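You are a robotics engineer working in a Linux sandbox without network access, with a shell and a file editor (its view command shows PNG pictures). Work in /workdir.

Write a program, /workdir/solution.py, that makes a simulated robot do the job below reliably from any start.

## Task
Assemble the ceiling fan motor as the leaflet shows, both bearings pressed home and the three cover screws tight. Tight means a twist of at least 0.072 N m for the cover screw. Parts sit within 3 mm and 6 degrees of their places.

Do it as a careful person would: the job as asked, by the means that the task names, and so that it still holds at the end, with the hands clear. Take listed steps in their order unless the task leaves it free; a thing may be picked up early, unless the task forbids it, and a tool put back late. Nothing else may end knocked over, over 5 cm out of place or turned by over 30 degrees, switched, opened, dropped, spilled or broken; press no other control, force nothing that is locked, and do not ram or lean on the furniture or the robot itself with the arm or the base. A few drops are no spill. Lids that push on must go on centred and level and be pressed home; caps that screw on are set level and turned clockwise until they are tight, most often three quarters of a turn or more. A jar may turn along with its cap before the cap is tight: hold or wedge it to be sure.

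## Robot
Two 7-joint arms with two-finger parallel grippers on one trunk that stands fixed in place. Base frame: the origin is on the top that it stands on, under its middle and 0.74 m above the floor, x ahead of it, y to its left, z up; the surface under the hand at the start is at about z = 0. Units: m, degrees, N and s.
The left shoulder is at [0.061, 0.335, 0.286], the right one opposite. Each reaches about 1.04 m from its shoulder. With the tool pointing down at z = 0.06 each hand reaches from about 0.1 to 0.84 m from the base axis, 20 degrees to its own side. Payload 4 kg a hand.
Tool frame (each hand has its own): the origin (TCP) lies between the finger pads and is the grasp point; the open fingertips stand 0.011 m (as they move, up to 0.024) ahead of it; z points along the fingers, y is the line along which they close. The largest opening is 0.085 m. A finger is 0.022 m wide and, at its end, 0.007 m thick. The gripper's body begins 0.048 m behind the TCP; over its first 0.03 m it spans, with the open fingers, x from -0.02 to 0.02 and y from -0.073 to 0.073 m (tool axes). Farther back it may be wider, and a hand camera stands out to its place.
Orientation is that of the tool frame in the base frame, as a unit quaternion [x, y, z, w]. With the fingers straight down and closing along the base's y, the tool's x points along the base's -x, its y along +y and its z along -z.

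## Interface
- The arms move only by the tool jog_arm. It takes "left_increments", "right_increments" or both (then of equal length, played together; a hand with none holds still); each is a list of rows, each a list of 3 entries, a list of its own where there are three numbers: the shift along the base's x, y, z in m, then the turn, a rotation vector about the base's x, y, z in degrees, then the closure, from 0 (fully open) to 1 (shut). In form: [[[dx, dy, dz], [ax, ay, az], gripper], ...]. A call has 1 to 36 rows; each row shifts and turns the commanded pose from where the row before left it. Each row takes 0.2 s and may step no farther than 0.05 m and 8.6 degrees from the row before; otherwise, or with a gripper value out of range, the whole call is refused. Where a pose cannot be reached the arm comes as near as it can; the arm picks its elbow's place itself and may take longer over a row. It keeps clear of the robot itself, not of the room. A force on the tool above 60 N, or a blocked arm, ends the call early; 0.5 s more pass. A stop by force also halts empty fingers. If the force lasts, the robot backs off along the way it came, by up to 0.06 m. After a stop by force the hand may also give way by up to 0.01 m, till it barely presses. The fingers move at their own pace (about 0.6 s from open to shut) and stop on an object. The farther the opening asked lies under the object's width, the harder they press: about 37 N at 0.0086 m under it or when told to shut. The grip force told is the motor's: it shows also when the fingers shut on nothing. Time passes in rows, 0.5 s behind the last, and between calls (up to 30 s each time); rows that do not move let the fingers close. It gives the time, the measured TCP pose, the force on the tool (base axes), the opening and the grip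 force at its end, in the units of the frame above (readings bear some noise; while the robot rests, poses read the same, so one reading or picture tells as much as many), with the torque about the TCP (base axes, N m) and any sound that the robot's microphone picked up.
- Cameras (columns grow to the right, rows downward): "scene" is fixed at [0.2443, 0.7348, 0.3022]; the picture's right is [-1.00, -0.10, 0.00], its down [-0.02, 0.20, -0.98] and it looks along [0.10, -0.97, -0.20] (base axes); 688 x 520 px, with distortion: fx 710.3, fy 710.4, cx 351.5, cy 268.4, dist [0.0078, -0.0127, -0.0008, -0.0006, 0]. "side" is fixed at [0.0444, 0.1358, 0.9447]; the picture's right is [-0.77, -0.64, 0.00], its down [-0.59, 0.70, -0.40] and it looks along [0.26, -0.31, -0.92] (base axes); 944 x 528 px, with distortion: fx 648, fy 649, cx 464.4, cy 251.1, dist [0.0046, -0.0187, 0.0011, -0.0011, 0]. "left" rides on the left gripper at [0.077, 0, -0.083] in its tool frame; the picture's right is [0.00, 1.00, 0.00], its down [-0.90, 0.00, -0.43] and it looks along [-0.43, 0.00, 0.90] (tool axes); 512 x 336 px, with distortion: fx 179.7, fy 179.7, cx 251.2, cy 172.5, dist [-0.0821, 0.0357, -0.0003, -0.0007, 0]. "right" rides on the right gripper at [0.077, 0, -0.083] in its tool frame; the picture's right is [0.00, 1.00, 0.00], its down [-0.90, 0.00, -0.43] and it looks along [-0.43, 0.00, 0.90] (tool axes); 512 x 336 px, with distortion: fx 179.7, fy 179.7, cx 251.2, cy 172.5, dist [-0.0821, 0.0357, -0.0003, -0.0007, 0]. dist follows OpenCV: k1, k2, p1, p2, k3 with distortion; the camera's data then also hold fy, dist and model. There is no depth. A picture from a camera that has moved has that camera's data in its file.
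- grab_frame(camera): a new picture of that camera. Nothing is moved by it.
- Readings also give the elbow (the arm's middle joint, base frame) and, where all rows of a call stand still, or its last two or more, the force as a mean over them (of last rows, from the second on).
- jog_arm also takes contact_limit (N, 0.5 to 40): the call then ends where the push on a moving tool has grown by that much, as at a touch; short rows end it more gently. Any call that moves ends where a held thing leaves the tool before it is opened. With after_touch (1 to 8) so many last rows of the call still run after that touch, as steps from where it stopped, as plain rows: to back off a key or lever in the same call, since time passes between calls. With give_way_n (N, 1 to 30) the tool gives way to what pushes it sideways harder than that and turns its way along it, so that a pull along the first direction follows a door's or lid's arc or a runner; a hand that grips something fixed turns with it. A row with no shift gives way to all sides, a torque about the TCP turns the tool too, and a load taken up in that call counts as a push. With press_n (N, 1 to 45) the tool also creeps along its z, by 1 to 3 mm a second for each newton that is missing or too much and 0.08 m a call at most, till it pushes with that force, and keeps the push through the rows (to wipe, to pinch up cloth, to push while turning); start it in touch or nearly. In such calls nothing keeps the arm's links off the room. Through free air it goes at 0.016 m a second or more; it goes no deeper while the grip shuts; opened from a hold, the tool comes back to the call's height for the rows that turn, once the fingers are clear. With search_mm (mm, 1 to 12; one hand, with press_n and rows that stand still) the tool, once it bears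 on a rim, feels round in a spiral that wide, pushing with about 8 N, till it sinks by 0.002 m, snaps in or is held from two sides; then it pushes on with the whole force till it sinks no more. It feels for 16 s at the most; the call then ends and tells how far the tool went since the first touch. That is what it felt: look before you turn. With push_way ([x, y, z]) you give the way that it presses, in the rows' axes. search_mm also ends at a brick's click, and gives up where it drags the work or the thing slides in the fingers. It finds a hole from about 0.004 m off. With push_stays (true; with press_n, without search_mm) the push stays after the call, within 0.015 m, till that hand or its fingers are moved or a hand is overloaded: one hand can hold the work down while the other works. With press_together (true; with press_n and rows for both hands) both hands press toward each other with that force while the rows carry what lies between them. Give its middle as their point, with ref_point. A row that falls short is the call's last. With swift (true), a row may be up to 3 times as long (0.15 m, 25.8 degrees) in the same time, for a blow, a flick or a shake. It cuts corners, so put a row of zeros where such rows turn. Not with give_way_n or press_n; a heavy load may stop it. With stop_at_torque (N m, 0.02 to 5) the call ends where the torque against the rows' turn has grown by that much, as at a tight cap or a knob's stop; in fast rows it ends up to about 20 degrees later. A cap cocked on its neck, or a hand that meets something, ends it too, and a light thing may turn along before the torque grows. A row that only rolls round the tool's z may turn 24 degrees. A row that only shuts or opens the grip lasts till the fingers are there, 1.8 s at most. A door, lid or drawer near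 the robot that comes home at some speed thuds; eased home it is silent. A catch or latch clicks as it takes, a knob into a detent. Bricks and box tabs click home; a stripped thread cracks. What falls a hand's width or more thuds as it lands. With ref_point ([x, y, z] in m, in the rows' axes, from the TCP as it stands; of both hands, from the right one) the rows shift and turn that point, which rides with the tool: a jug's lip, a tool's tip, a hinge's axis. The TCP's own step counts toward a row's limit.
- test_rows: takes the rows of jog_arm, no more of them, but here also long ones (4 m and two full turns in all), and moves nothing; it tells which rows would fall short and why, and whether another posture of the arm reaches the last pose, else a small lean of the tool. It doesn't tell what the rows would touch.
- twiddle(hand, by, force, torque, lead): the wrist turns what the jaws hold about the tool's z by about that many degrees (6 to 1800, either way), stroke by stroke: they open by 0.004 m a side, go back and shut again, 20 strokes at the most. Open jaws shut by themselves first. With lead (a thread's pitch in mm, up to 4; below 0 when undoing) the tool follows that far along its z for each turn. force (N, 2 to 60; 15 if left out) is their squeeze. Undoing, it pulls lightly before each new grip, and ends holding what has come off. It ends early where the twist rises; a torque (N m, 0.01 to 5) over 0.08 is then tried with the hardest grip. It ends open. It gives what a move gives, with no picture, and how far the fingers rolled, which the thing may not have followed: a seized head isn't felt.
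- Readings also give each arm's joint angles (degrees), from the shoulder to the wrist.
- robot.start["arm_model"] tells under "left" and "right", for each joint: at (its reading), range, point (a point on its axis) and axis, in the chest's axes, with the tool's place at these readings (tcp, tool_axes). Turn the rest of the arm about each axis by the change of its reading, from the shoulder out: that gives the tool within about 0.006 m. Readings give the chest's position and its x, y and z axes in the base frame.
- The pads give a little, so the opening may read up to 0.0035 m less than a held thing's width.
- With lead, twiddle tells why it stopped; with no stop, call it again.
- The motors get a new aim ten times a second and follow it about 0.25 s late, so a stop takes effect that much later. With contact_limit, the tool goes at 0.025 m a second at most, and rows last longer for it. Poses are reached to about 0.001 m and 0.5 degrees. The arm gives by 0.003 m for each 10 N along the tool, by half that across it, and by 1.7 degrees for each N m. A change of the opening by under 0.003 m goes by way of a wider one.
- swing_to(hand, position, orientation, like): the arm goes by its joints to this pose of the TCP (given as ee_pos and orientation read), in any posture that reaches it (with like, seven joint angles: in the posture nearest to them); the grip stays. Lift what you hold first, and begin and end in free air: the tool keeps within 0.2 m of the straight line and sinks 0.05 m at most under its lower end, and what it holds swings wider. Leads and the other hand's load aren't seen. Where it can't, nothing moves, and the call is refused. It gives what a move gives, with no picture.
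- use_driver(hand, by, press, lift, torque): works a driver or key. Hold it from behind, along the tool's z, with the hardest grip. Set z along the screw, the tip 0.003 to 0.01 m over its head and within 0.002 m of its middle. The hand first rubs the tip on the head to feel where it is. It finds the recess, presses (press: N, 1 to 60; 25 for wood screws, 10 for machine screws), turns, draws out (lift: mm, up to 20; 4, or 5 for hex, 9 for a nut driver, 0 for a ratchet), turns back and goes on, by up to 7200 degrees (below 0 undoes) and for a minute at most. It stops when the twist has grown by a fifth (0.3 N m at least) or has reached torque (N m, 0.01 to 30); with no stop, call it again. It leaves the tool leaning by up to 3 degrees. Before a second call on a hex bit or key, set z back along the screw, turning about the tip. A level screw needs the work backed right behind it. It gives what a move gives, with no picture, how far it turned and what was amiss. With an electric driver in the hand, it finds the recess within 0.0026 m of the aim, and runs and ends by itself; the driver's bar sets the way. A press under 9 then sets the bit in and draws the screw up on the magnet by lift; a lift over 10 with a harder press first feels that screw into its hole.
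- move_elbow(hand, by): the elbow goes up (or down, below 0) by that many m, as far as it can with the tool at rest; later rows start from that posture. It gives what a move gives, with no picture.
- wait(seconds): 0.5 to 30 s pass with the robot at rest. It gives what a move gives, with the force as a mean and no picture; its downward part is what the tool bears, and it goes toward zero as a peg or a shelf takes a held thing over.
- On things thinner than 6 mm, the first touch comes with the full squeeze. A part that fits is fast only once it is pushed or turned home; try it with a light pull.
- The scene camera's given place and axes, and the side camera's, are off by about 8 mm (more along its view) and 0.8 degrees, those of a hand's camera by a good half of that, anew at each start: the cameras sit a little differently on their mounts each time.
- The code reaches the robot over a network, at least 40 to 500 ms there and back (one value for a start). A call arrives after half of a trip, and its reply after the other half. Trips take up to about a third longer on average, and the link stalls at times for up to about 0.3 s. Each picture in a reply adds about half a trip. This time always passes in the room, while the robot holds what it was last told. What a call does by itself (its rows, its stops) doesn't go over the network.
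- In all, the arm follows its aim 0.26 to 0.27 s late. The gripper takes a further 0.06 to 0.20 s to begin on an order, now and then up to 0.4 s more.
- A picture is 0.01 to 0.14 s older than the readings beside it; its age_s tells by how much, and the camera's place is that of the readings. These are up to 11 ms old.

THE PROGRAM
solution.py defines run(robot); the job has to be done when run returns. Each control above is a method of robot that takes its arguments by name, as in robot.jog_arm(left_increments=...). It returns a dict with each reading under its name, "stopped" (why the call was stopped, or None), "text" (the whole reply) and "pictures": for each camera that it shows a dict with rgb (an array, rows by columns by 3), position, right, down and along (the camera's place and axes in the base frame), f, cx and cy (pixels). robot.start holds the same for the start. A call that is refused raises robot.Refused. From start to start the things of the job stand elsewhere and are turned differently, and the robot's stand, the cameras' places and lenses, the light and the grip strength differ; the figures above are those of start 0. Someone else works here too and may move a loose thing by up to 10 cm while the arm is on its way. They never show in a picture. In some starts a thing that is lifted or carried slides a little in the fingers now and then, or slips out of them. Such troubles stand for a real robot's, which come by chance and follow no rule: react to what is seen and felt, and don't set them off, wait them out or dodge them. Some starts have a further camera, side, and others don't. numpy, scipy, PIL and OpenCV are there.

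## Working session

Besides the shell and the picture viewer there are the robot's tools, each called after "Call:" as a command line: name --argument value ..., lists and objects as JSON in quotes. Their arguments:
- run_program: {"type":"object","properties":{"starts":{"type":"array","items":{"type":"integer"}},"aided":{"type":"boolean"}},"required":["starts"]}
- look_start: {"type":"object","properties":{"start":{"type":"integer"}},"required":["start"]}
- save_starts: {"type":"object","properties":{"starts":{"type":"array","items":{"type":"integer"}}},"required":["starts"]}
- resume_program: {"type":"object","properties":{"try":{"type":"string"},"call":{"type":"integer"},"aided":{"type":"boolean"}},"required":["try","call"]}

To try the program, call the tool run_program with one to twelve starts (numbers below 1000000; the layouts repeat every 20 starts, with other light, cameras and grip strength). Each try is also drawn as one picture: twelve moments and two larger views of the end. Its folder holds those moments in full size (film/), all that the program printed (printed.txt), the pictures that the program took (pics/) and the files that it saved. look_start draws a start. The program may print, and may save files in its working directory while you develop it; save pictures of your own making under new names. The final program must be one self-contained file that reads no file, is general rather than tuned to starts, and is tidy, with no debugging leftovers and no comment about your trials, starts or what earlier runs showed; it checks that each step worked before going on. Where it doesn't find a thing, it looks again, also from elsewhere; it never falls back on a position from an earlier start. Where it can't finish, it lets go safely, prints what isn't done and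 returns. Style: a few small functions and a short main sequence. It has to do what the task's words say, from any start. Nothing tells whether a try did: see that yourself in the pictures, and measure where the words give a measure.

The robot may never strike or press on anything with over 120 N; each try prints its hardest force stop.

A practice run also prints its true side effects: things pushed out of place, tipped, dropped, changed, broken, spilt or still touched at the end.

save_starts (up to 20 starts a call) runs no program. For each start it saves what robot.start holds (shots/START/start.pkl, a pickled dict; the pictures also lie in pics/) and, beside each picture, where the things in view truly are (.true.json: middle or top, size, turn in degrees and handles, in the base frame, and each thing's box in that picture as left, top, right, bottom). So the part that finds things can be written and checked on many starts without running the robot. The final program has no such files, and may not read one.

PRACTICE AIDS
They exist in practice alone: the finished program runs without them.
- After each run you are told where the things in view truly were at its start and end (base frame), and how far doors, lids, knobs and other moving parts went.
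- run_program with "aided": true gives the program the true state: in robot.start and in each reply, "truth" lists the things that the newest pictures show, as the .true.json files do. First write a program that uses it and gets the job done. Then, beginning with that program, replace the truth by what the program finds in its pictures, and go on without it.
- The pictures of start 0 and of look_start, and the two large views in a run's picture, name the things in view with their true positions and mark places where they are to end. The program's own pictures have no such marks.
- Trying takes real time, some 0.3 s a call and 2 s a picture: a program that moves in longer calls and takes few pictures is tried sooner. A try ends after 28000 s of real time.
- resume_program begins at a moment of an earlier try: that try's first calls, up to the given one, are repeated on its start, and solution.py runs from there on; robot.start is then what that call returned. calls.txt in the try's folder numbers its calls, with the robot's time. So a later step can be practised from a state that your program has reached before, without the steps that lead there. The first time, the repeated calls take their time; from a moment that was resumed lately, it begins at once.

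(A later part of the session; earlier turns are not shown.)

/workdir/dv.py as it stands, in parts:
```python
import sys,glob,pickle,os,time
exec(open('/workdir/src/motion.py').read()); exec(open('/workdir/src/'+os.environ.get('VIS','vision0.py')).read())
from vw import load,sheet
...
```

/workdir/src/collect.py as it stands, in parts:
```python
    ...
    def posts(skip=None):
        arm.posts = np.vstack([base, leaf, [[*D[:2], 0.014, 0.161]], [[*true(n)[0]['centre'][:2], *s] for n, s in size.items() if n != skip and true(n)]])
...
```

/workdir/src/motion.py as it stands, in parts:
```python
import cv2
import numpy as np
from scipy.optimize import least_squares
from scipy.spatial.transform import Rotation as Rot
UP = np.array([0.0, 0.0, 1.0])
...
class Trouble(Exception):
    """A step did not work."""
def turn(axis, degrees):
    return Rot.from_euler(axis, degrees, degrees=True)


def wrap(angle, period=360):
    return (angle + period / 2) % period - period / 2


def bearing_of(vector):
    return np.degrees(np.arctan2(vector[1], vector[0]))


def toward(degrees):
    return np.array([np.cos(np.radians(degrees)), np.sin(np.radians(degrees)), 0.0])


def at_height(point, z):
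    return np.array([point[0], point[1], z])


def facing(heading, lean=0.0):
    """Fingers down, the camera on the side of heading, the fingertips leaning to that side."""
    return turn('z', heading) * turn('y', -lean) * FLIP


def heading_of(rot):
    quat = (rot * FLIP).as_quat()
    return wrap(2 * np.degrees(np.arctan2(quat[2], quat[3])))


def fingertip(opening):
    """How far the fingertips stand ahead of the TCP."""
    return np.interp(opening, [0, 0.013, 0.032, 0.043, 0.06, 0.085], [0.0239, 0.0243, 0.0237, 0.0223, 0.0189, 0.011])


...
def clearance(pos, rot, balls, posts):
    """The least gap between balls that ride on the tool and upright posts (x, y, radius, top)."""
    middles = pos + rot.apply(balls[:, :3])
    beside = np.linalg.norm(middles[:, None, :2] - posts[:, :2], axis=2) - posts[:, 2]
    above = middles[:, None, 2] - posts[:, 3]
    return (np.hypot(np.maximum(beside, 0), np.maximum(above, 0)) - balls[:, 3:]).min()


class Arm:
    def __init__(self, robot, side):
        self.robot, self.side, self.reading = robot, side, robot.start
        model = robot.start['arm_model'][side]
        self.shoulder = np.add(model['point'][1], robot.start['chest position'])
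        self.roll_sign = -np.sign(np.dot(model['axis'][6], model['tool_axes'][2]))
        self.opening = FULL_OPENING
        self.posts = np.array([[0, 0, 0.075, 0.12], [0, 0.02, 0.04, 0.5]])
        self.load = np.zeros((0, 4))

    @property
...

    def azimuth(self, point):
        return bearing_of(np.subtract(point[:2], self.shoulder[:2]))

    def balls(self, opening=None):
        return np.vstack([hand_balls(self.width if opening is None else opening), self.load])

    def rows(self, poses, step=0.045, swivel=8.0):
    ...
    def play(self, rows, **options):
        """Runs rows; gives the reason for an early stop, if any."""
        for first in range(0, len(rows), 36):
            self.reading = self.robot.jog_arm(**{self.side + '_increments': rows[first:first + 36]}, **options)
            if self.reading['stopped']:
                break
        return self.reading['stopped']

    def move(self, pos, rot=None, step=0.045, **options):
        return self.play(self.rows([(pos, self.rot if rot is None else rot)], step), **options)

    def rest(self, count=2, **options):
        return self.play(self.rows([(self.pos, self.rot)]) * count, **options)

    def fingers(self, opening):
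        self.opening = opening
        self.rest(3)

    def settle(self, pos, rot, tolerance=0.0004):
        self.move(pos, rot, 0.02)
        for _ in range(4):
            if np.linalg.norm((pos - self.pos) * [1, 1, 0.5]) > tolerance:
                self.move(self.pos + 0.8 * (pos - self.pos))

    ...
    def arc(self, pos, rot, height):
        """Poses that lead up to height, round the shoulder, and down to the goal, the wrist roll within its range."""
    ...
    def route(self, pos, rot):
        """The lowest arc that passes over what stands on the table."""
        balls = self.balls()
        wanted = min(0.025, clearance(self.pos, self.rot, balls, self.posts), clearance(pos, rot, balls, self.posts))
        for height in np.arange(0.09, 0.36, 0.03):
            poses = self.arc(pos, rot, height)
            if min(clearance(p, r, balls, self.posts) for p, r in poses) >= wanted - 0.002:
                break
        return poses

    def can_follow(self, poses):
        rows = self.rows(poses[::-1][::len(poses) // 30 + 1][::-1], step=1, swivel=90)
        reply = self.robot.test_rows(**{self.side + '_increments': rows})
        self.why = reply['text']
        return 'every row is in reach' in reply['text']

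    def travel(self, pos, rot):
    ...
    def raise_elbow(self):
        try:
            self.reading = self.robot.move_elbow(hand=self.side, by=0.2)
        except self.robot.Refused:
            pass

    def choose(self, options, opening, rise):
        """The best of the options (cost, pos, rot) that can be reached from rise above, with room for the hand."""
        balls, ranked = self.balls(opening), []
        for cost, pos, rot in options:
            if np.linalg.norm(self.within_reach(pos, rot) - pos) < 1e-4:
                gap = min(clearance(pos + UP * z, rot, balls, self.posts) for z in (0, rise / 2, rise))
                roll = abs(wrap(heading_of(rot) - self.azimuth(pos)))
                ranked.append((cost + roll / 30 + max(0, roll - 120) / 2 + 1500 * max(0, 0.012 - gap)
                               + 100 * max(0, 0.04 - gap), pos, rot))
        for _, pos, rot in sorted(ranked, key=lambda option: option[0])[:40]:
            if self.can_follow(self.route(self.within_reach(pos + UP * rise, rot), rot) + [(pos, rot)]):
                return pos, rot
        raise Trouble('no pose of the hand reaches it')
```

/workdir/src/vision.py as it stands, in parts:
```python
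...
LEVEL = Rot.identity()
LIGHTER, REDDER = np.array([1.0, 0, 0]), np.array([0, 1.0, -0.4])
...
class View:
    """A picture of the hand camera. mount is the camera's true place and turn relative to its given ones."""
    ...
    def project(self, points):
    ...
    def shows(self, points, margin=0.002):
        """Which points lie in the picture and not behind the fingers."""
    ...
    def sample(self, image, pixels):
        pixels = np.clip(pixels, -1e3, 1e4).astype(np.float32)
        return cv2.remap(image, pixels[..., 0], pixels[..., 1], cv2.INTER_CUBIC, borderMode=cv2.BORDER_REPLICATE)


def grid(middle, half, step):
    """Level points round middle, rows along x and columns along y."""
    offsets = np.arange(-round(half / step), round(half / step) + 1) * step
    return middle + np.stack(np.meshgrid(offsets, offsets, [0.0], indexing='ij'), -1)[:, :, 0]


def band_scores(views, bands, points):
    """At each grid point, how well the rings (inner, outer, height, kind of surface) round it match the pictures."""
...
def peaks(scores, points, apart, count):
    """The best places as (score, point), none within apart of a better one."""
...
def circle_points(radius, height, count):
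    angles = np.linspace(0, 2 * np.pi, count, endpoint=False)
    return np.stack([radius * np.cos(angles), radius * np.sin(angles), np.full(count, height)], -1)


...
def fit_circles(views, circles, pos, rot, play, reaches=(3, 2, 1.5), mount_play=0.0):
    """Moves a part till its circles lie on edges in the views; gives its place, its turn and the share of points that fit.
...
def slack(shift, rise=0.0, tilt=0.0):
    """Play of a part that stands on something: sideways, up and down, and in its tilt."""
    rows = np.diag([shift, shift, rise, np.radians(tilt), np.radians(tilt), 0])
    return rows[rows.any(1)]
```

View /workdir/v/a.png

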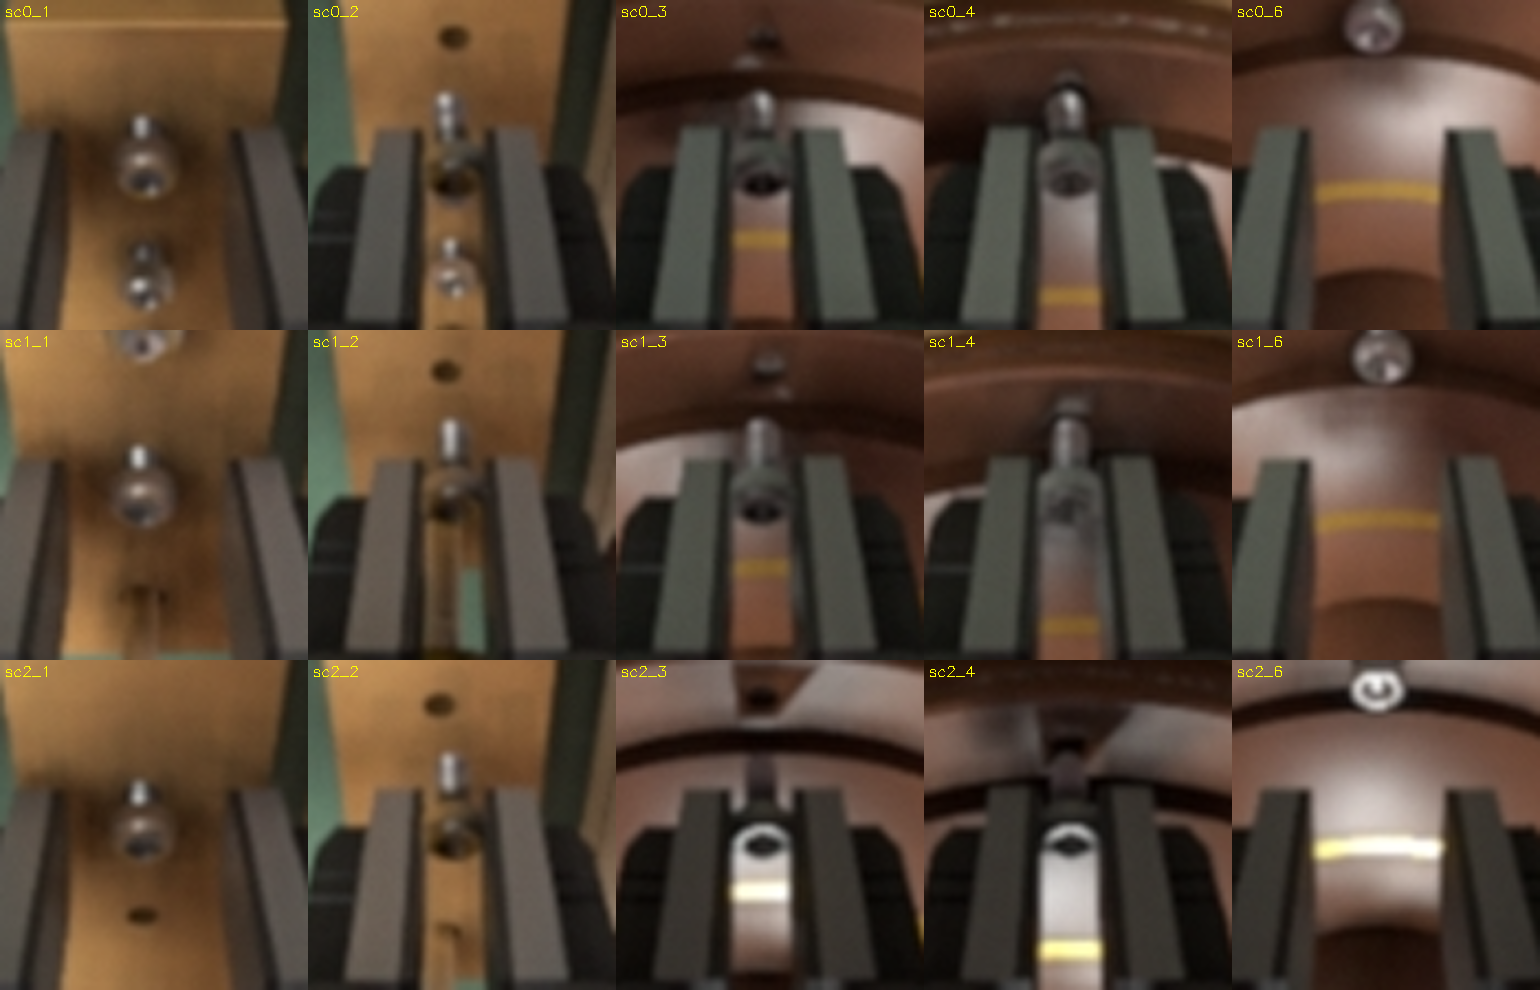

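```bash
cd /workdir && python - <<'EOF'
s=open('src/motion.py').read()
s=s.replace("""        reply = self.robot.test_rows(**{self.side + '_increments': rows})
        self.why = reply['text']
        return 'every row is in reach' in reply['text']
""","""        return 'every row is in reach' in self.robot.test_rows(**{self.side + '_increments': rows})['text']
""")
s=s.replace("""import cv2
import numpy as np
""","""from dataclasses import dataclass

import cv2
import numpy as np
from scipy.ndimage import gaussian_filter1d
""")
s=s.replace("""        self.posts = np.array([[0, 0, 0.075, 0.12], [0, 0.02, 0.04, 0.5]])
        self.load = np.zeros((0, 4))
""","""        self.obstacles = {'trunk': [[0, 0, 0.075, 0.12], [0, 0.02, 0.04, 0.5]]}
        self.load = np.zeros((0, 4))
        self.sounds = []
""")
s=s.replace("""    def azimuth(self, point):""","""    def posts(self, without=None):
        return np.vstack([posts for thing, posts in self.obstacles.items() if thing != without])

    def azimuth(self, point):""")
s=s.replace("""            if self.reading['stopped']:
                break
        return self.reading['stopped']""","""            self.sounds.append(self.reading.get('heard'))
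            if self.reading['stopped']:
                break
        return self.reading['stopped']""")
s=s.replace("""        balls = self.balls()
        wanted = min(0.025, clearance(self.pos, self.rot, balls, self.posts), clearance(pos, rot, balls, self.posts))""","""        balls, posts = self.balls(), self.posts()
        wanted = min(0.025, clearance(self.pos, self.rot, balls, posts), clearance(pos, rot, balls, posts))""")
s=s.replace("clearance(p, r, balls, self.posts) for p, r in poses","clearance(p, r, balls, posts) for p, r in poses")
s=s.replace("def choose(self, options, opening, rise):","def choose(self, options, opening=None, rise=0.0, without=None):")
s=s.replace("balls, ranked = self.balls(opening), []","balls, posts, ranked = self.balls(opening), self.posts(without), []")
s=s.replace("clearance(pos + UP * z, rot, balls, self.posts) for z in (0, rise / 2, rise)","clearance(pos + UP * z, rot, balls, posts) for z in {0, rise / 2, rise}")
s=s.replace("""def heading_of(rot):""","""def tipped_to(axis):
    \"\"\"The shortest turn that takes the vertical to axis.\"\"\"
    axis = axis / np.linalg.norm(axis)
    return Rot.from_quat([*np.cross(UP, axis), 1 + axis[2]])


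def tilt_of(rot):
    return np.degrees(np.arccos(min(1, abs(rot.apply(UP)[2]))))


def distance(a, b):
    return np.hypot(a[0] - b[0], a[1] - b[1])


def heading_of(rot):""")
open('src/motion.py','w').write(s)
EOF
cat > src/parts.py <<'EOF'


@dataclass(eq=False)
class Part:
    """A round part: how it looks, how it is held and where it goes. Heights are counted from its foot."""
    name: str
    radius: float
    height: float
    bands: list
    circles: list
    width: float = 0.0
    opening: float = 0.0
    pinch: float = 0.0
    aside: float = 0.0
    entry: float = 0.0
    seat: float = 0.0

    @property
    def small(self):
        return self.radius < 0.02


SMALL_BANDS = [(0.008, 0.015, 0.009, 'thing'), (0.024, 0.036, 0.003, 'table'), (0.024, 0.03, 0.003, 'table')]
LOWER = Part('lower cover', 0.1, 0.036,
             [(0, 0.044, 0.005, 'grey'), (0.066, 0.081, 0.036, 'grey'), (0.085, 0.094, 0.022, 'wood'), (0.112, 0.13, 0, 'table')],
             [(0.0831, 0.0356, None), (0.0463, 0.005, None), (0.0657, 0.0342, None), (0.0569, 0.027, None)])
BLACK = Part('small black bearing', 0.016, 0.01, SMALL_BANDS,
             [(0.0135, 0.01, LIGHTER), (0.0085, 0.01, -LIGHTER), (0.0161, 0.0097, -2 * REDDER), (0.0059, 0.0097, 2 * REDDER)],
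             width=0.032, opening=0.052, pinch=0.0045, entry=0.014, seat=0.008)
RING = Part('rotor ring', 0.064, 0.018, [(0.053, 0.062, 0.017, 'grey'), (0, 0.038, 0, 'table'), (0.074, 0.09, 0, 'table')],
            [(0.0639, 0.0168, -2 * REDDER - 0.3 * LIGHTER), (0.0513, 0.0166, 2 * REDDER + 0.3 * LIGHTER)],
            width=0.0137, opening=0.032, pinch=0.004, aside=0.0575, entry=0.036, seat=0.027)
STATOR = Part('stator', 0.05, 0.115,
              [(0.024, 0.043, 0.04, 'ruddy'), (0, 0.016, 0.04, 'other'), (0.052, 0.064, 0.036, 'other'), (0.075, 0.09, 0, 'table')],
              [(0.046, 0.0385, -REDDER), (0.023, 0.0379, REDDER), (0.0501, 0.0337, None), (0.0073, 0.1146, None)],
              width=0.015, opening=0.045, pinch=0.08, entry=0.03, seat=0.009)
RED = Part('large red bearing', 0.0175, 0.011, SMALL_BANDS, [(0.015, 0.011, -REDDER), (0.0099, 0.011, REDDER)],
           width=0.035, opening=0.055, pinch=0.002, entry=0.124, seat=0.054)
UPPER = Part('upper cover', 0.084, 0.042, [(0.024, 0.064, 0.018, 'ruddy'), (0.066, 0.082, 0.005, 'thing'), (0.092, 0.108, 0, 'table')],
             [(0.0846, 0.0038, -REDDER), (0.0421, 0.0223, LIGHTER), (0.0466, 0.0215, -LIGHTER), (0.0083, 0.0416, LIGHTER)],
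             width=0.043, opening=0.066, pinch=0.028, entry=0.096, seat=0.036)
SEAL = Part('dust seal', 0.016, 0.01, SMALL_BANDS, [(0.0158, 0.0097, None), (0.008, 0.0097, LIGHTER + REDDER)],
            width=0.032, opening=0.052, pinch=0.002, entry=0.124, seat=0.078)
SCREW = Part('screw', 0.0045, 0.016, [(0, 0.0035, 0.014, 'steel'), (0.0062, 0.009, 0.011, 'warm')],
             [(0.0042, 0.014, np.array([0, 1.0, 1.0]))], width=0.009, opening=0.022, entry=0.0405, seat=0.035)
DRIVER = Part('screwdriver', 0.014, 0.161, [(0, 0.009, z, 'yellow') for z in (0.095, 0.125, 0.152)], [], width=0.026, opening=0.05)
HOLE_CIRCLE, SHAFT_TOP, WORK_RADIUS = 0.0745, 0.124, 0.46


def sightings(views, part, middle, half, step, count=4):
    """The likeliest places of a part within half of middle, on the level of middle."""
    points = grid(middle, half + max(band[1] for band in part.bands), step)
    scores = band_scores(views, part.bands, points) * (np.linalg.norm(points - middle, axis=-1) < half)
    return [pos for score, pos in peaks(scores, points, 1.8 * part.radius, count) if score > (0.3 if part.small else 0.12)]


def small_kind(view, pos):
    """Tells the two bearings and the seal apart by their faces."""
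    def mean(image, radius, height):
        return view.sample(image, view.project(pos + circle_points(radius, height, 40))[None]).mean()

    if mean(view.classes['ruddy'], 0.0125, 0.011) > 0.35:
        return RED
    light = view.tones[..., 0].copy()
    round_it = mean(light, 0.026, 0) * mean(light, 0.0143, 0.01) * mean(light, 0.0068, 0.01)
    return BLACK if mean(light, 0.011, 0.01) ** 3 < 0.85 * round_it else SEAL


def fit_stator(views, pos):
    """The stator may lean on its stub: its coils give a first guess, the end of its shaft a better one."""
    height = 0.039
    circles = [(radius, z - height, change) for radius, z, change in STATOR.circles]
    coils, rot, _ = fit_circles(views, circles[:2], pos + UP * height, LEVEL, slack(0.004, 0.006, 12), (6, 5, 4))
    coils, rot, _ = fit_circles(views, circles[:3], coils, rot, slack(0.002, 0.002, 5), (3, 2, 2))
    length = STATOR.height - height
    ends = grid(coils + length * rot.apply(UP), 0.021, 0.001)
    ends[..., 2] = coils[2] + np.sqrt(np.maximum(length ** 2 - np.sum((ends - coils)[..., :2] ** 2, -1), 0))
    scores = band_scores(views, [(0, 0.006, 0, 'grey'), (0.009, 0.012, 0, 'coloured')], ends)[13:-13, 13:-13]
    score, end = peaks(scores, ends[13:-13, 13:-13], 0.006, 1)[0]
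    coils, rot, quality = fit_circles(views, circles, coils, tipped_to(end - coils) if score > 0.3 else rot, slack(0.002, 0.002, 2))
    return coils - height * rot.apply(UP), rot, quality


def measure(views, part, guess, half):
    """The place and turn of a part that lies on the table within half of guess, or None."""
    for pos in sightings(views, part, at_height(guess, 0), half, 0.001 if part.small else 0.002):
        if part is STATOR:
            pos, rot, quality = fit_stator(views, pos)
        elif part.small and small_kind(views[0], pos) is not part:
            continue
        else:
            pos, rot, quality = fit_circles(views, part.circles, pos, LEVEL, slack(0.003), (6, 4, 3, 2, 1.5)[part.small:])
        if quality > 0.28:
            return pos, rot


def hole_angle(views, pos, rot, height, tone):
    """The bearing of one of a cover's three screw holes, which show as dips of tone along their circle."""
    points = np.stack([pos + rot.apply(circle_points(HOLE_CIRCLE + d, height, 3600)) for d in (-0.001, 0, 0.001)])
    dips = counts = 0
    for view in views:
        level = np.log(np.maximum(view.sample(view.tones, view.project(points)) @ tone, 0).mean(0) + 10)
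        seen = gaussian_filter1d(1.0 * view.shows(points[1]), 40, mode='wrap') > 0.98
        dips = dips + seen * (gaussian_filter1d(level, 40, mode='wrap') - gaussian_filter1d(level, 13, mode='wrap'))
        counts = counts + seen
    dips = dips / np.maximum(counts, 1)
    best = np.sqrt(np.maximum(dips, 0)).reshape(3, -1).sum(0).argmax()
    near = (best + np.arange(-20, 21) + 1200 * np.arange(3)[:, None]) % 3600
    clear = (counts[near].min(1) > 0) & (dips[near].max(1) > 0.05)
    if not clear.any():
        raise Trouble('the screw holes do not show')
    return (best - 20 + dips[near].argmax(1)[clear].mean()) / 10
EOF
cat > src/cell.py <<'EOF'


LEANS = (0, 8, -8, 15, -15, 22, -22, 30, -30, 38, -38)


class Cell(Arm):
    """The working arm with its camera, and what it knows of the table."""

    def __init__(self, robot):
        super().__init__(robot, 'right')
        self.mount = np.zeros(6)
        self.guesses = {}
        self.centre = self.kit = self.holes = self.shaft = self.held = None

    def look(self):
        self.reading = self.robot.wait(seconds=0.5)
        return View(self.robot.grab_frame(camera=self.side)['pictures'][self.side], self.width, self.mount)

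    def look_at(self, point, away, swivel=0, lean=0, aside=(0.012, 0)):
        """A view with point that far ahead of the TCP, from the clear pose nearest to the one asked for."""
        options = []
        for more_swivel in (0, 20, -20, 45, -45, 90, -90):
            for more_lean in (0, 12, -12, 25, -25, 38, -38):
                rot = facing(self.azimuth(point) + swivel + more_swivel, np.clip(lean + more_lean, -38, 38))
                options += [(abs(more_swivel) / 10 + abs(more_lean) / 5 + 60 * farther, point - rot.apply([*aside, away + farther]), rot)
                            for farther in (0, 0.04, 0.08)]
        self.travel(*self.choose(options))
        return self.look()

    def overview(self, azimuth, reach, lean):
        self.travel(at_height(self.shoulder, 0.34) + reach * toward(azimuth), facing(azimuth, lean))
        return self.look()

    def remember(self, part, pos):
        self.guesses[part] = pos
        self.obstacles[part] = [[*pos[:2], part.radius, part.height]]

    def in_kit(self, along, across, z=0.0):
        """A point given from the motor's axis, along the way to the screw block and to the left of that."""
        return at_height(self.centre, z) + along * toward(self.kit) + across * toward(self.kit + 90)

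    def descend(self, z, fast_to=None, limit=4):
        """Goes straight down to the height z or to a touch; tells whether it touched."""
        if fast_to is not None and self.move(at_height(self.pos, fast_to), step=0.005, contact_limit=limit):
            return True
        return bool(self.move(at_height(self.pos, z), step=0.0015, contact_limit=limit))

    def rise(self, by):
        return self.move(self.pos + UP * by, step=0.01)


def park(arm, azimuth):
    arm.play(arm.rows(arm.arc(at_height(arm.shoulder, 0.42) + 0.3 * toward(azimuth), facing(azimuth), 0.42)))


def unfold(cell):
    """Brings the working arm into a posture with its elbow up."""
    cell.move(at_height(cell.pos, 0.38))
    try:
        cell.reading = cell.robot.swing_to(hand=cell.side, position=(at_height(cell.shoulder, 0.36) + 0.4 * toward(0)).tolist(),
                                           orientation=facing(0).as_quat().tolist(), like=[0, 10, 0, 90, 0, 80, 0])
    except cell.robot.Refused:
        cell.raise_elbow()


def map_table(cell, views):
    """Notes where the kit and the big parts stand, and keeps the hand off them and off the leaflet."""
    for part in (DRIVER, UPPER, RING, STATOR):
        for pos in sightings(views, part, cell.centre, 0.2 if part is DRIVER else WORK_RADIUS, 0.003, 1):
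            cell.remember(part, pos)
    if DRIVER not in cell.guesses:
        raise Trouble('the screwdriver is not to be seen')
    cell.kit = bearing_of(cell.guesses[DRIVER] - cell.centre) + 18.3
    cell.obstacles['block'] = [[*cell.in_kit(0.145, across)[:2], 0.02, 0.049] for across in np.arange(-0.05, 0.07, 0.02)]
    cell.obstacles['leaflet'] = [[*cell.in_kit(along, across)[:2], 0.04, top] for across in np.arange(-0.18, 0.19, 0.06)
                                 for along, top in ((0.23, 0.07), (0.28, 0.15), (0.34, 0.27))]
    cell.obstacles['motor'] = [[*cell.centre[:2], LOWER.radius, LOWER.height]]


def calibrate(cell):
    """Finds how the camera really sits on the hand, from views of the lower cover."""
    views = [cell.look_at(cell.centre + UP * 0.02, *way) for way in (
        (0.14, -120, 0, (0.012, 0.07)), (0.13, -65, 22, (0.012, -0.06)), (0.14, 0, -15, (0.05, 0)),
        (0.19, 0, 20, (-0.02, 0.07)), (0.12, 65, 20, (0.012, 0.06)), (0.13, 120, -10, (0.012, -0.07)))]
    tries = []
    for shift in np.vstack([np.zeros(3), 0.008 * np.eye(3), -0.008 * np.eye(3)]):
        cell.mount[:] = np.r_[shift, 0, 0, 0]
        pos = (sightings(views, LOWER, cell.centre, 0.05, 0.002, 1) or [cell.centre])[0]
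        pos, _, _ = fit_circles(views, LOWER.circles[:2], pos, LEVEL, slack(0.01), (10, 7, 5), mount_play=0.005)
        pos, _, quality = fit_circles(views, LOWER.circles, pos, LEVEL, slack(0.01), (5, 4, 3, 2, 1.5), mount_play=0.005)
        tries.append((quality, pos, cell.mount.copy()))
        if quality > 0.75:
            break
    quality, cell.centre, cell.mount[:] = max(tries, key=lambda entry: entry[0])
    if quality < 0.5:
        raise Trouble('the lower cover does not show clearly')


def survey(cell, idle_arm):
    park(idle_arm, -20)
    unfold(cell)
    views = [cell.overview(*way) for way in ((5, 0.37, -3), (-35, 0.37, -5), (-10, 0.56, 12), (40, 0.37, -3))]
    found = sightings(views, LOWER, at_height(cell.shoulder, 0) + 0.35 * toward(15), 0.4, 0.003, 1)
    if not found:
        raise Trouble('the lower cover is not to be seen')
    cell.centre = found[0]
    map_table(cell, views)
    if (at_height(idle_arm.shoulder, 0) + 0.3 * toward(70) - cell.centre) @ toward(cell.kit) < 0.1:
        park(idle_arm, 70)
    views.append(cell.overview(68, 0.46, 0))
    map_table(cell, views)
    calibrate(cell)
    map_table(cell, views)
    cell.small_things = sightings(views, BLACK, cell.centre, WORK_RADIUS, 0.002, 5)
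    cell.obstacles['small things'] = [[*pos[:2], RED.radius, RED.height] for pos in cell.small_things]


def places_to_try(cell, part):
    """Where the part was last seen, then whatever looks like it in views from all round the motor."""
    if part in cell.guesses:
        yield cell.guesses[part]
    while part.small and cell.small_things:
        yield cell.small_things.pop(0)
    for radius, away in ((0.22, 0.25), (0.34, 0.18)):
        for angle in range(70, 291, 44):
            try:
                view = cell.look_at(cell.centre + radius * toward(cell.kit + angle), away)
            except Trouble:
                continue
            yield from sightings([view], part, cell.centre, WORK_RADIUS, 0.002, 3)


def inspect(cell, part, guess):
    """Looks closely at guess; notes the other small parts that lie there."""
    if part is STATOR:
        views = [cell.look_at(at_height(guess, 0.06), 0.125, swivel, lean, (0.02, 0)) for swivel, lean in ((0, 15), (-80, -5), (80, -5))]
    else:
        views = [cell.look_at(at_height(guess, 0.01), 0.11 if part.small else 0.15)]
    for other in (BLACK, RED, SEAL) if part.small else ():
        found = other is not part and other not in cell.fitted and measure(views, other, guess, 0.02)
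        if found:
            cell.guesses[other] = found[0]
    return measure(views, part, guess, 0.03) or measure(views, part, guess, 0.12)


def find(cell, part):
    for guess in places_to_try(cell, part):
        try:
            found = inspect(cell, part, guess)
        except Trouble:
            continue
        if found:
            cell.remember(part, found[0] + found[1].apply(UP) * part.height / 2)
            return found
    raise Trouble(f'the {part.name} is not to be seen')
EOF
```

```text
(no output)
```

```bash
cd /workdir && python - <<'EOF'
s=open('src/cell.py').read()
a=s.index("    cell.small_things = sightings")
s=s[:a]+'''    for guess in sightings(views, BLACK, cell.centre, WORK_RADIUS, 0.002, 5):
        if not {BLACK, RED, SEAL} <= set(cell.guesses):
            note_small_part(cell, guess)


def note_small_part(cell, guess):
    try:
        view = cell.look_at(at_height(guess, 0.01), 0.11)
    except Trouble:
        return
    for part in {BLACK, RED, SEAL} - set(cell.guesses):
        found = measure([view], part, guess, 0.02)
        if found:
            cell.remember(part, found[0])


def places_to_try(cell, part):
    """Where the part was last seen, then whatever looks like it in views from all round the motor."""
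    if part in cell.guesses:
        yield cell.guesses[part]
    for radius, away in ((0.22, 0.25), (0.34, 0.18)):
        for angle in range(70, 291, 44):
            try:
                view = cell.look_at(cell.centre + radius * toward(cell.kit + angle), away)
            except Trouble:
                continue
            yield from sightings([view], part, cell.centre, WORK_RADIUS, 0.002, 3)


def inspect(cell, part, guess):
    if part is STATOR:
        views = [cell.look_at(at_height(guess, 0.06), 0.125, swivel, lean, (0.02, 0)) for swivel, lean in ((-80, -5), (80, -5), (0, 15))]
    else:
        views = [cell.look_at(at_height(guess, 0.01), 0.11 if part.small else 0.15)]
    return measure(views, part, guess, 0.03) or measure(views, part, guess, 0.12)


def find(cell, part):
    for guess in places_to_try(cell, part):
        try:
            found = inspect(cell, part, guess)
        except Trouble:
            continue
        if found:
            cell.remember(part, found[0] + found[1].apply(UP) * part.height / 2)
            return found
    raise Trouble(f'the {part.name} is not to be seen')
'''
s=s.replace('''    def look(self):
        self.reading = self.robot.wait(seconds=0.5)
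        return View(self.robot.grab_frame(camera=self.side)['pictures'][self.side], self.width, self.mount)
''','''    @property
    def foot(self):
        """The foot of the part in the hand."""
        return self.pos + self.bias + self.rot.apply(self.held[0])

    def look(self):
        self.reading = self.robot.wait(seconds=0.5)
        view = View(self.robot.grab_frame(camera=self.side)['pictures'][self.side], self.width, self.mount)
        self.bias = view.tool_pos - self.pos
        return view
''')
s=s.replace("        self.mount = np.zeros(6)\n","        self.mount, self.bias = np.zeros(6), np.zeros(3)\n")
s=s.replace('''    def descend(self, z, fast_to=None, limit=4):
        """Goes straight down to the height z or to a touch; tells whether it touched."""
        if fast_to is not None and self.move(at_height(self.pos, fast_to), step=0.005, contact_limit=limit):
            return True
        return bool(self.move(at_height(self.pos, z), step=0.0015, contact_limit=limit))

    def rise(self, by):
        return self.move(self.pos + UP * by, step=0.01)
''','''    def sink(self, by, limit=4, step=0.0015):
        return self.move(self.pos - UP * by, step=step, contact_limit=limit)

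    def rise(self, by):
        return self.move(self.pos + UP * by, step=0.01)

    def aim(self, point):
        """Brings the foot of the held part to point."""
        for _ in range(5):
            miss = point - self.foot
            if np.linalg.norm(miss * [1, 1, 0.3]) < 0.0003 or self.move(self.pos + 0.85 * miss, step=0.004, contact_limit=5):
                break

    def hold(self, part, pos, rot):
        """Notes where a part is, in the tool frame."""
        self.held = self.rot.inv().apply(pos - self.pos - self.bias), self.rot.inv() * rot
        rim = self.held[0] + self.held[1].apply(circle_points(max(part.radius - 0.012, 0), 0.012, 12))
        self.load = np.c_[rim, np.full(len(rim), 0.013)]
        self.obstacles.pop(part, None)

    def release(self, opening):
        self.fingers(opening)
        self.held, self.load = None, np.zeros((0, 4))
''')
open('src/cell.py','w').write(s)
s=open('src/parts.py').read()
s=s.replace("    seat: float = 0.0\n","    inside: float = 0.0\n    seat: float = 0.0\n")
for a,b in (("entry=0.014, seat","entry=0.014, inside=0.012, seat"),("pinch=0.004, aside=0.0575, entry=0.036, seat","pinch=0.005, aside=0.0575, entry=0.036, inside=0.034, seat"),
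  ("entry=0.03, seat","entry=0.03, inside=0.013, seat"),("entry=0.124, seat=0.054","entry=0.124, inside=0.06, seat=0.054"),("entry=0.096, seat","entry=0.096, inside=0.039, seat"),
  ("entry=0.124, seat=0.078","entry=0.124, inside=0.082, seat=0.078"),("entry=0.0405, seat","entry=0.0405, inside=0.0385, seat")):
    assert a in s; s=s.replace(a,b)
open('src/parts.py','w').write(s)
EOF
cat > src/job.py <<'EOF'


def grasps(part, pos, rot):
    """Poses of the hand (cost, pos, rot) that hold a part; a leaning finger touches it near its lower corner."""
    for heading in range(0, 360, 15):
        for lean in LEANS:
            hand = rot * facing(heading, lean)
            along = 0 if part.aside else -0.007 * np.clip(lean / 20, -1, 1)
            height = part.pinch + (0.011 - abs(along)) * abs(np.sin(np.radians(lean)))
            cost = (abs(lean) + tilt_of(hand)) / 4 + 10 * abs(hand.apply([0, 1, 0])[2])
            for aside in {part.aside, -part.aside}:
                yield cost, pos + rot.apply(UP * height) - hand.apply([along, aside, fingertip(part.width)]), hand


def close_on(cell, part, goal, hand, axis=UP):
    """Comes down along axis to goal and grips."""
    if not cell.move(goal + 0.008 * axis, hand, step=0.005, contact_limit=5):
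        cell.settle(goal + 0.008 * axis, hand)
        cell.move(goal, step=0.002, contact_limit=4)
    if np.linalg.norm(cell.pos - goal) > 0.0025:
        raise Trouble(f'the fingers met something beside the {part.name}')
    cell.fingers(0)
    if abs(cell.width - part.width) > 0.004:
        raise Trouble(f'the fingers missed the {part.name}')


def look_in_hand(cell, part):
    """Sees how the part really sits between the fingers."""
    view = cell.look()
    x, y, z = cell.rot.as_matrix().T
    lever = cell.foot - (cell.pos + z * 0.015)
    play = [np.r_[way * size, 0, 0, 0] for way, size in ((x, 0.0015), (y, 0.0004), (z, 0.0007))]
    play += [np.r_[np.cross(way, lever), way] * np.radians(size) for way, size in ((y, 1.5), (x, 0.7))]
    pos, rot, quality = fit_circles([view], part.circles, cell.foot, cell.rot * cell.held[1], play, (4, 3, 2, 1.5))
    if quality < 0.25:
        raise Trouble(f'the {part.name} has slid in the fingers')
    cell.hold(part, pos, rot)
    return view


def pick(cell, part):
    pos, rot = find(cell, part)
    above = part.height - part.pinch + (0.02 if part is STATOR else 0.04)
    goal, hand = cell.choose(grasps(part, pos, rot), part.opening, above, without=part)
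    cell.opening = part.opening
    cell.travel(goal + above * rot.apply(UP), hand)
    view = cell.look()
    seen, _, quality = fit_circles([view], part.circles, pos, rot, slack(0.0015))
    if quality < 0.25:
        raise Trouble(f'the {part.name} has moved')
    if part is UPPER:
        rot = turn('z', hole_angle([view], seen, LEVEL, 0.0045, REDDER))
    close_on(cell, part, goal + seen - pos - cell.bias, hand, rot.apply(UP))
    cell.hold(part, seen, rot)
    if cell.rise(0.03):
        raise Trouble(f'the {part.name} did not come up')
    look_in_hand(cell, part)


def carry(cell, part, target, turns=range(0, 360, 15), without='motor'):
    """Brings the held part upright over target; gives the turn about the vertical that it has there."""
    offset, turned = cell.held
    above = max(part.entry, 0.045) + 0.02 - target[2]
    hands = [turn('z', angle) * turned.inv() for angle in turns]
    goal, hand = cell.choose([(0, target - hand.apply(offset), hand) for hand in hands], None, above, without)
    cell.travel(goal + UP * above, hand)
    return hand * turned


def insert(cell, part, target, upright):
    """Lowers the held part into its seat, feeling for the way in where it catches."""
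    cell.move(cell.pos, upright * cell.held[1].inv())
    cell.aim(at_height(target, part.entry + 0.005))
    for _ in range(4):
        cell.sink(cell.foot[2] - part.seat + 0.002)
        if abs(cell.width - part.width) > 0.004:
            raise Trouble(f'the {part.name} has left the fingers')
        if cell.foot[2] < part.inside:
            return
        cell.rest(3, press_n=10, search_mm=4, push_way=[0, 0, -1])
    raise Trouble(f'the {part.name} does not go in')


def put_in(cell, part, target, turns=range(0, 360, 15)):
    upright = carry(cell, part, at_height(target, part.seat), turns)
    look_in_hand(cell, part)
    insert(cell, part, target, upright)
    cell.release(part.width + 0.012)
    cell.rise(max(part.entry + 0.035 - cell.pos[2], 0.04))


def set_down(cell, part):
    """Puts a part that is still in the hand back where it was taken."""
    cell.rise(max(part.entry + 0.02 - cell.foot[2], 0.01))
    carry(cell, part, at_height(cell.guesses[part], 0))
    cell.sink(cell.foot[2] + 0.01, step=0.003)
    cell.remember(part, cell.foot)


def retreat(cell, part):
    if cell.held and cell.width > part.width / 2:
        set_down(cell, part)
    cell.release(part.opening)
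    cell.rise(0.05)


def place(cell, part, target, turns=range(0, 360, 15)):
    for _ in range(5):
        try:
            pick(cell, part)
            return put_in(cell, part, target, turns)
        except Trouble as trouble:
            cause = trouble
            retreat(cell, part)
    raise cause


def press(cell, top, opening, force, above=0.03):
    """Presses on a level top with the fingertips; gives how much higher it is than it should be."""
    goal = top + UP * fingertip(opening)
    goal, hand = cell.choose([(0, goal, facing(heading)) for heading in range(0, 360, 15)], opening, above, 'motor')
    cell.opening = opening
    cell.travel(goal + UP * above, hand)
    cell.settle(goal + UP * above - cell.bias, hand)
    if not cell.sink(above - 0.006, step=0.005):
        cell.sink(0.011, 3, 0.001)
    cell.rest(6, press_n=force)
    excess = cell.pos[2] - goal[2]
    cell.rise(above)
    return excess


def press_home(cell, part, centre, opening, above=0.03):
    for force in (25, 35, 45):
        if press(cell, at_height(centre, part.seat + part.height), opening, force, above) < 0.0015:
            return
    raise Trouble(f'the {part.name} does not go home')


def view_motor(cell, circles, height=0.0, top=0.03):
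    """Measures anew where the motor stands, for it has some play in its nest."""
    views = [cell.look_at(at_height(cell.centre, top), 0.11, swivel, 8) for swivel in (-75, 75)]
    pos, _, quality = fit_circles(views, circles, at_height(cell.centre, height), LEVEL, slack(0.002), (4, 3, 2, 1.5))
    if quality < 0.3:
        raise Trouble('the motor does not look as it should')
    cell.centre = at_height(pos, 0)
    return views


def view_shaft(cell):
    views = view_motor(cell, LOWER.circles[:1], top=0.075)
    cell.holes = hole_angle(views, cell.centre, LEVEL, LOWER.height, LIGHTER)
    ends = grid(at_height(cell.centre, SHAFT_TOP), 0.03, 0.0005)
    end = peaks(band_scores(views, [(0, 0.006, 0, 'grey'), (0.009, 0.012, 0, 'coloured')], ends), ends, 0.006, 1)[0][1]
    cell.shaft, _, _ = fit_circles(views, [(0.0073, -0.0004, None)], end, LEVEL, slack(0.001, 0.001), (2, 1.5, 1.5))


def fit_black_bearing(cell):
    place(cell, BLACK, cell.centre)
    press_home(cell, BLACK, cell.centre, 0.016)


def fit_ring(cell):
    view_motor(cell, LOWER.circles)
    place(cell, RING, cell.centre)
    cell.obstacles['motor'][0][3] = RING.seat + RING.height
    for angle in (0, 120, 240):
        press_home(cell, RING, cell.centre + RING.aside * toward(cell.kit + 180 + angle), 0.0)


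def fit_stator_in(cell):
    view_motor(cell, LOWER.circles[:2])
    place(cell, STATOR, cell.centre)
    cell.obstacles['motor'].append([*cell.centre[:2], 0.01, SHAFT_TOP])
    press_home(cell, STATOR, cell.centre, 0.0)


def fit_red_bearing(cell):
    view_shaft(cell)
    place(cell, RED, cell.shaft)
    press_home(cell, RED, cell.shaft, 0.021, above=0.075)


def fit_upper_cover(cell):
    view_shaft(cell)
    place(cell, UPPER, cell.shaft, cell.holes + np.array([0, 120, 240]))
    cell.obstacles['motor'] += [[*cell.centre[:2], 0.067, 0.058], [*cell.centre[:2], 0.022, 0.078]]
    press_home(cell, UPPER, cell.centre, 0.023, above=0.06)


def fit_seal(cell):
    view_motor(cell, UPPER.circles, UPPER.seat, 0.075)
    place(cell, SEAL, cell.centre)
    press_home(cell, SEAL, cell.centre, 0.021, above=0.05)
EOF
cat > src/dev.py <<'EOF'


import pickle, time, sys, functools, traceback
TRUTH = {}; LOG = open('log.txt', 'w', buffering=1); COUNT = [0]; CELL = [None]
np.set_printoptions(precision=4, suppress=True, linewidth=200)
def log(*a):
    print('%6.1f' % (CELL[0].reading['t'] if CELL[0] else 0), *a, file=LOG)
def say(*a):
    print(*a); log('>>>', *a)
def callers(n=3):
    out = []; f = sys._getframe(2)
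    while f and len(out) < n:
        if not f.f_code.co_name.startswith(('<', '_', 'spy')): out.append(f.f_code.co_name)
        f = f.f_back
    return out
def note(r):
    ts = r.get('truth') or []
    if any(t['name'] == 'cover screw' for t in ts):
        for k in [k for k in TRUTH if k.startswith('cover screw')]: del TRUTH[k]
    for i, t in enumerate(ts): TRUTH[t['name'] + (str(i) if t['name'] == 'cover screw' else '')] = t
KEY = {'small black bearing': 'black bear', 'rotor ring': 'rotor', 'stator': 'wound', 'large red bearing': 'red bear', 'upper cover': 'upper', 'dust seal': 'seal', 'lower cover': 'lower', 'screw': 'cover screw', 'screwdriver': 'screwdr'}
def true(name):
    return [t for k, t in TRUTH.items() if KEY.get(name, name) in k and 'leaflet' not in k]
def versus(part, pos, rot):
    ts = true(part.name)
    if not ts: return ''
    mid = pos + rot.apply(UP) * part.height / 2
    t = min(ts, key=lambda t: np.linalg.norm(mid - t['centre']))
    return 'err %s tilt %.1f/%s' % (np.round(1000 * (mid - t['centre']), 1), tilt_of(rot), t['tilt'])
class Spy:
    def __init__(self, robot): self._r = robot; self.calls = 0
    def __getattr__(self, name):
        f = getattr(self._r, name)
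        if name in ('start', 'Refused'): return f
        def spy(**k):
            r = f(**k); self.calls += 1; c = CELL[0]
            if name != 'test_rows': note(r)
            if name == 'grab_frame':
                COUNT[0] += 1; tag = 'p%03d_%s' % (COUNT[0], '_'.join(n for n in callers(5) if n not in ('look', 'look_at'))[:40])
                pickle.dump({'pic': r['pictures'][k['camera']], 'pos': c.pos, 'quat': c.rot.as_quat(), 'width': c.width, 'all': dict(TRUTH), 'mount': c.mount.copy(), 'held': c.held, 'centre': c.centre, 'kit': c.kit}, open(tag + '.pkl', 'wb'))
                log('#%d' % self.calls, tag)
            elif name not in ('test_rows', 'wait') and (r.get('stopped') or r.get('heard') or set(k) & {'press_n', 'by'}):
                log('#%d' % self.calls, name, '/'.join(callers(4)[1:]), {a: b for a, b in k.items() if 'incr' not in a}, r['right_ee_pos'], 'F', r['right_contact_force'], 'w', r['right_grip_width'], (r.get('stopped') or '')[:150],
                    {a: b for a, b in r.items() if not a.startswith(('left', 'right', 'chest', 'stopped')) and a not in ('t', 'text', 'pictures', 'truth')})
            return r
        return spy
def traced(owner, name, show):
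    f = owner[name] if isinstance(owner, dict) else getattr(owner, name)
    def spy(*a, **k):
        try: r = f(*a, **k)
        except Trouble as e:
            log(name, 'TROUBLE', e)
            if name in ('pick', 'put_in', 'find', 'take_screw', 'set_screw', 'drive'): print('!', name, e, end=' | ')
            raise
        log(name, show(r, *a, **k)); return r
    if isinstance(owner, dict): owner[name] = spy
    else: setattr(owner, name, spy)
G = globals()
traced(G, 'fit_circles', lambda r, v, c, p, *a, **k: '%s shift %s tilt %.1f q %.2f' % (callers(1), np.round(1000 * (r[0] - p), 1), tilt_of(r[1]), r[2]))
traced(G, 'find', lambda r, c, part: '%s %s %s' % (part.name, r[0], versus(part, *r)))
traced(G, 'look_in_hand', lambda r, c, part: '%s held %s %s w %.4f %s' % (part.name, np.round(1000 * c.held[0], 1), np.round((c.held[1] * tipped_to(c.held[1].apply(UP)).inv()).magnitude() * 0 + c.held[1].apply(UP), 3), c.width, versus(part, c.foot, c.rot * c.held[1])))
traced(G, 'pick', lambda r, c, part: '%s hand roll %d tilt %d' % (part.name, wrap(heading_of(c.rot) - c.azimuth(c.pos)), tilt_of(c.rot)))
traced(G, 'insert', lambda r, c, part, t, u: '%s foot-target %s z %.4f' % (part.name, np.round(1000 * (c.foot - t)[:2], 1), c.foot[2]))
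traced(G, 'put_in', lambda r, c, part, *a: part.name)
traced(G, 'press', lambda r, *a, **k: 'excess %.4f' % r)
traced(G, 'view_motor', lambda r, c, *a, **k: '%s %s' % (c.centre, versus(LOWER, c.centre, LEVEL)))
traced(G, 'view_shaft', lambda r, c: 'shaft off %s holes %.1f true %s' % (np.round(1000 * (c.shaft - at_height(c.centre, SHAFT_TOP)), 1), c.holes, [t['yaw'] for t in true('lower')]))
traced(G, 'hole_angle', lambda r, *a: '%.2f' % r)
traced(G, 'calibrate', lambda r, c: '%s mount %s %s' % (versus(LOWER, c.centre, LEVEL), np.round(1000 * c.mount[:3], 1), np.round(np.degrees(c.mount[3:]), 2)))
traced(Cell, 'aim', lambda r, c, p: 'miss %s' % np.round(1000 * (c.foot - p), 1))
_sink = Cell.sink
def sink(c, *a, **k):
    r = _sink(c, *a, **k)
    if c.held: log('   sunk: foot', c.foot, 'F', c.reading['right_contact_force'], 'T', c.reading['right_ft_torque'])
    return r
Cell.sink = sink
EOF
cat > src/main_dev.py <<'EOF'


def run(robot):
    t0 = time.time()
    robot = Spy(robot)
    cell = CELL[0] = Cell(robot)
    try:
        survey(cell, Arm(robot, 'left'))
        for step in (fit_black_bearing, fit_ring, fit_stator_in, fit_red_bearing, fit_upper_cover):
            step(cell); log('=====', step.__name__, 'done; call', robot.calls)
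        views = view_motor(cell, UPPER.circles, UPPER.seat, 0.075)
        say('holes off %.2f' % wrap(hole_angle(views, at_height(cell.centre, UPPER.seat), LEVEL, 0.0045, REDDER) - cell.holes, 120))
        for sw in (-60, 30, 120):
            cell.look_at(at_height(cell.guesses[DRIVER], 0.12), 0.09, sw, -10)
        fit_seal(cell)
        say('all done')
    except Trouble as e:
        say('FAILED', e)
    except Exception:
        say(traceback.format_exc()[-600:])
    say('t', cell.reading['t'], 'real', round(time.time() - t0))
EOF
cat > mk.sh <<'EOF'
#!/bin/sh
cd /workdir; cat src/motion.py src/vision.py src/parts.py src/cell.py src/job.py $(ls src/screws.py 2>/dev/null) src/dev.py src/${1:-main_dev}.py > solution.py; cd /tmp && python -c "import sys; sys.path.insert(0,'/workdir'); import solution" && python -m pyflakes /workdir/solution.py 2>/dev/null; wc -l /workdir/solution.py
EOF
chmod +x mk.sh; ./mk.sh
```

```text
989 /workdir/solution.py
```

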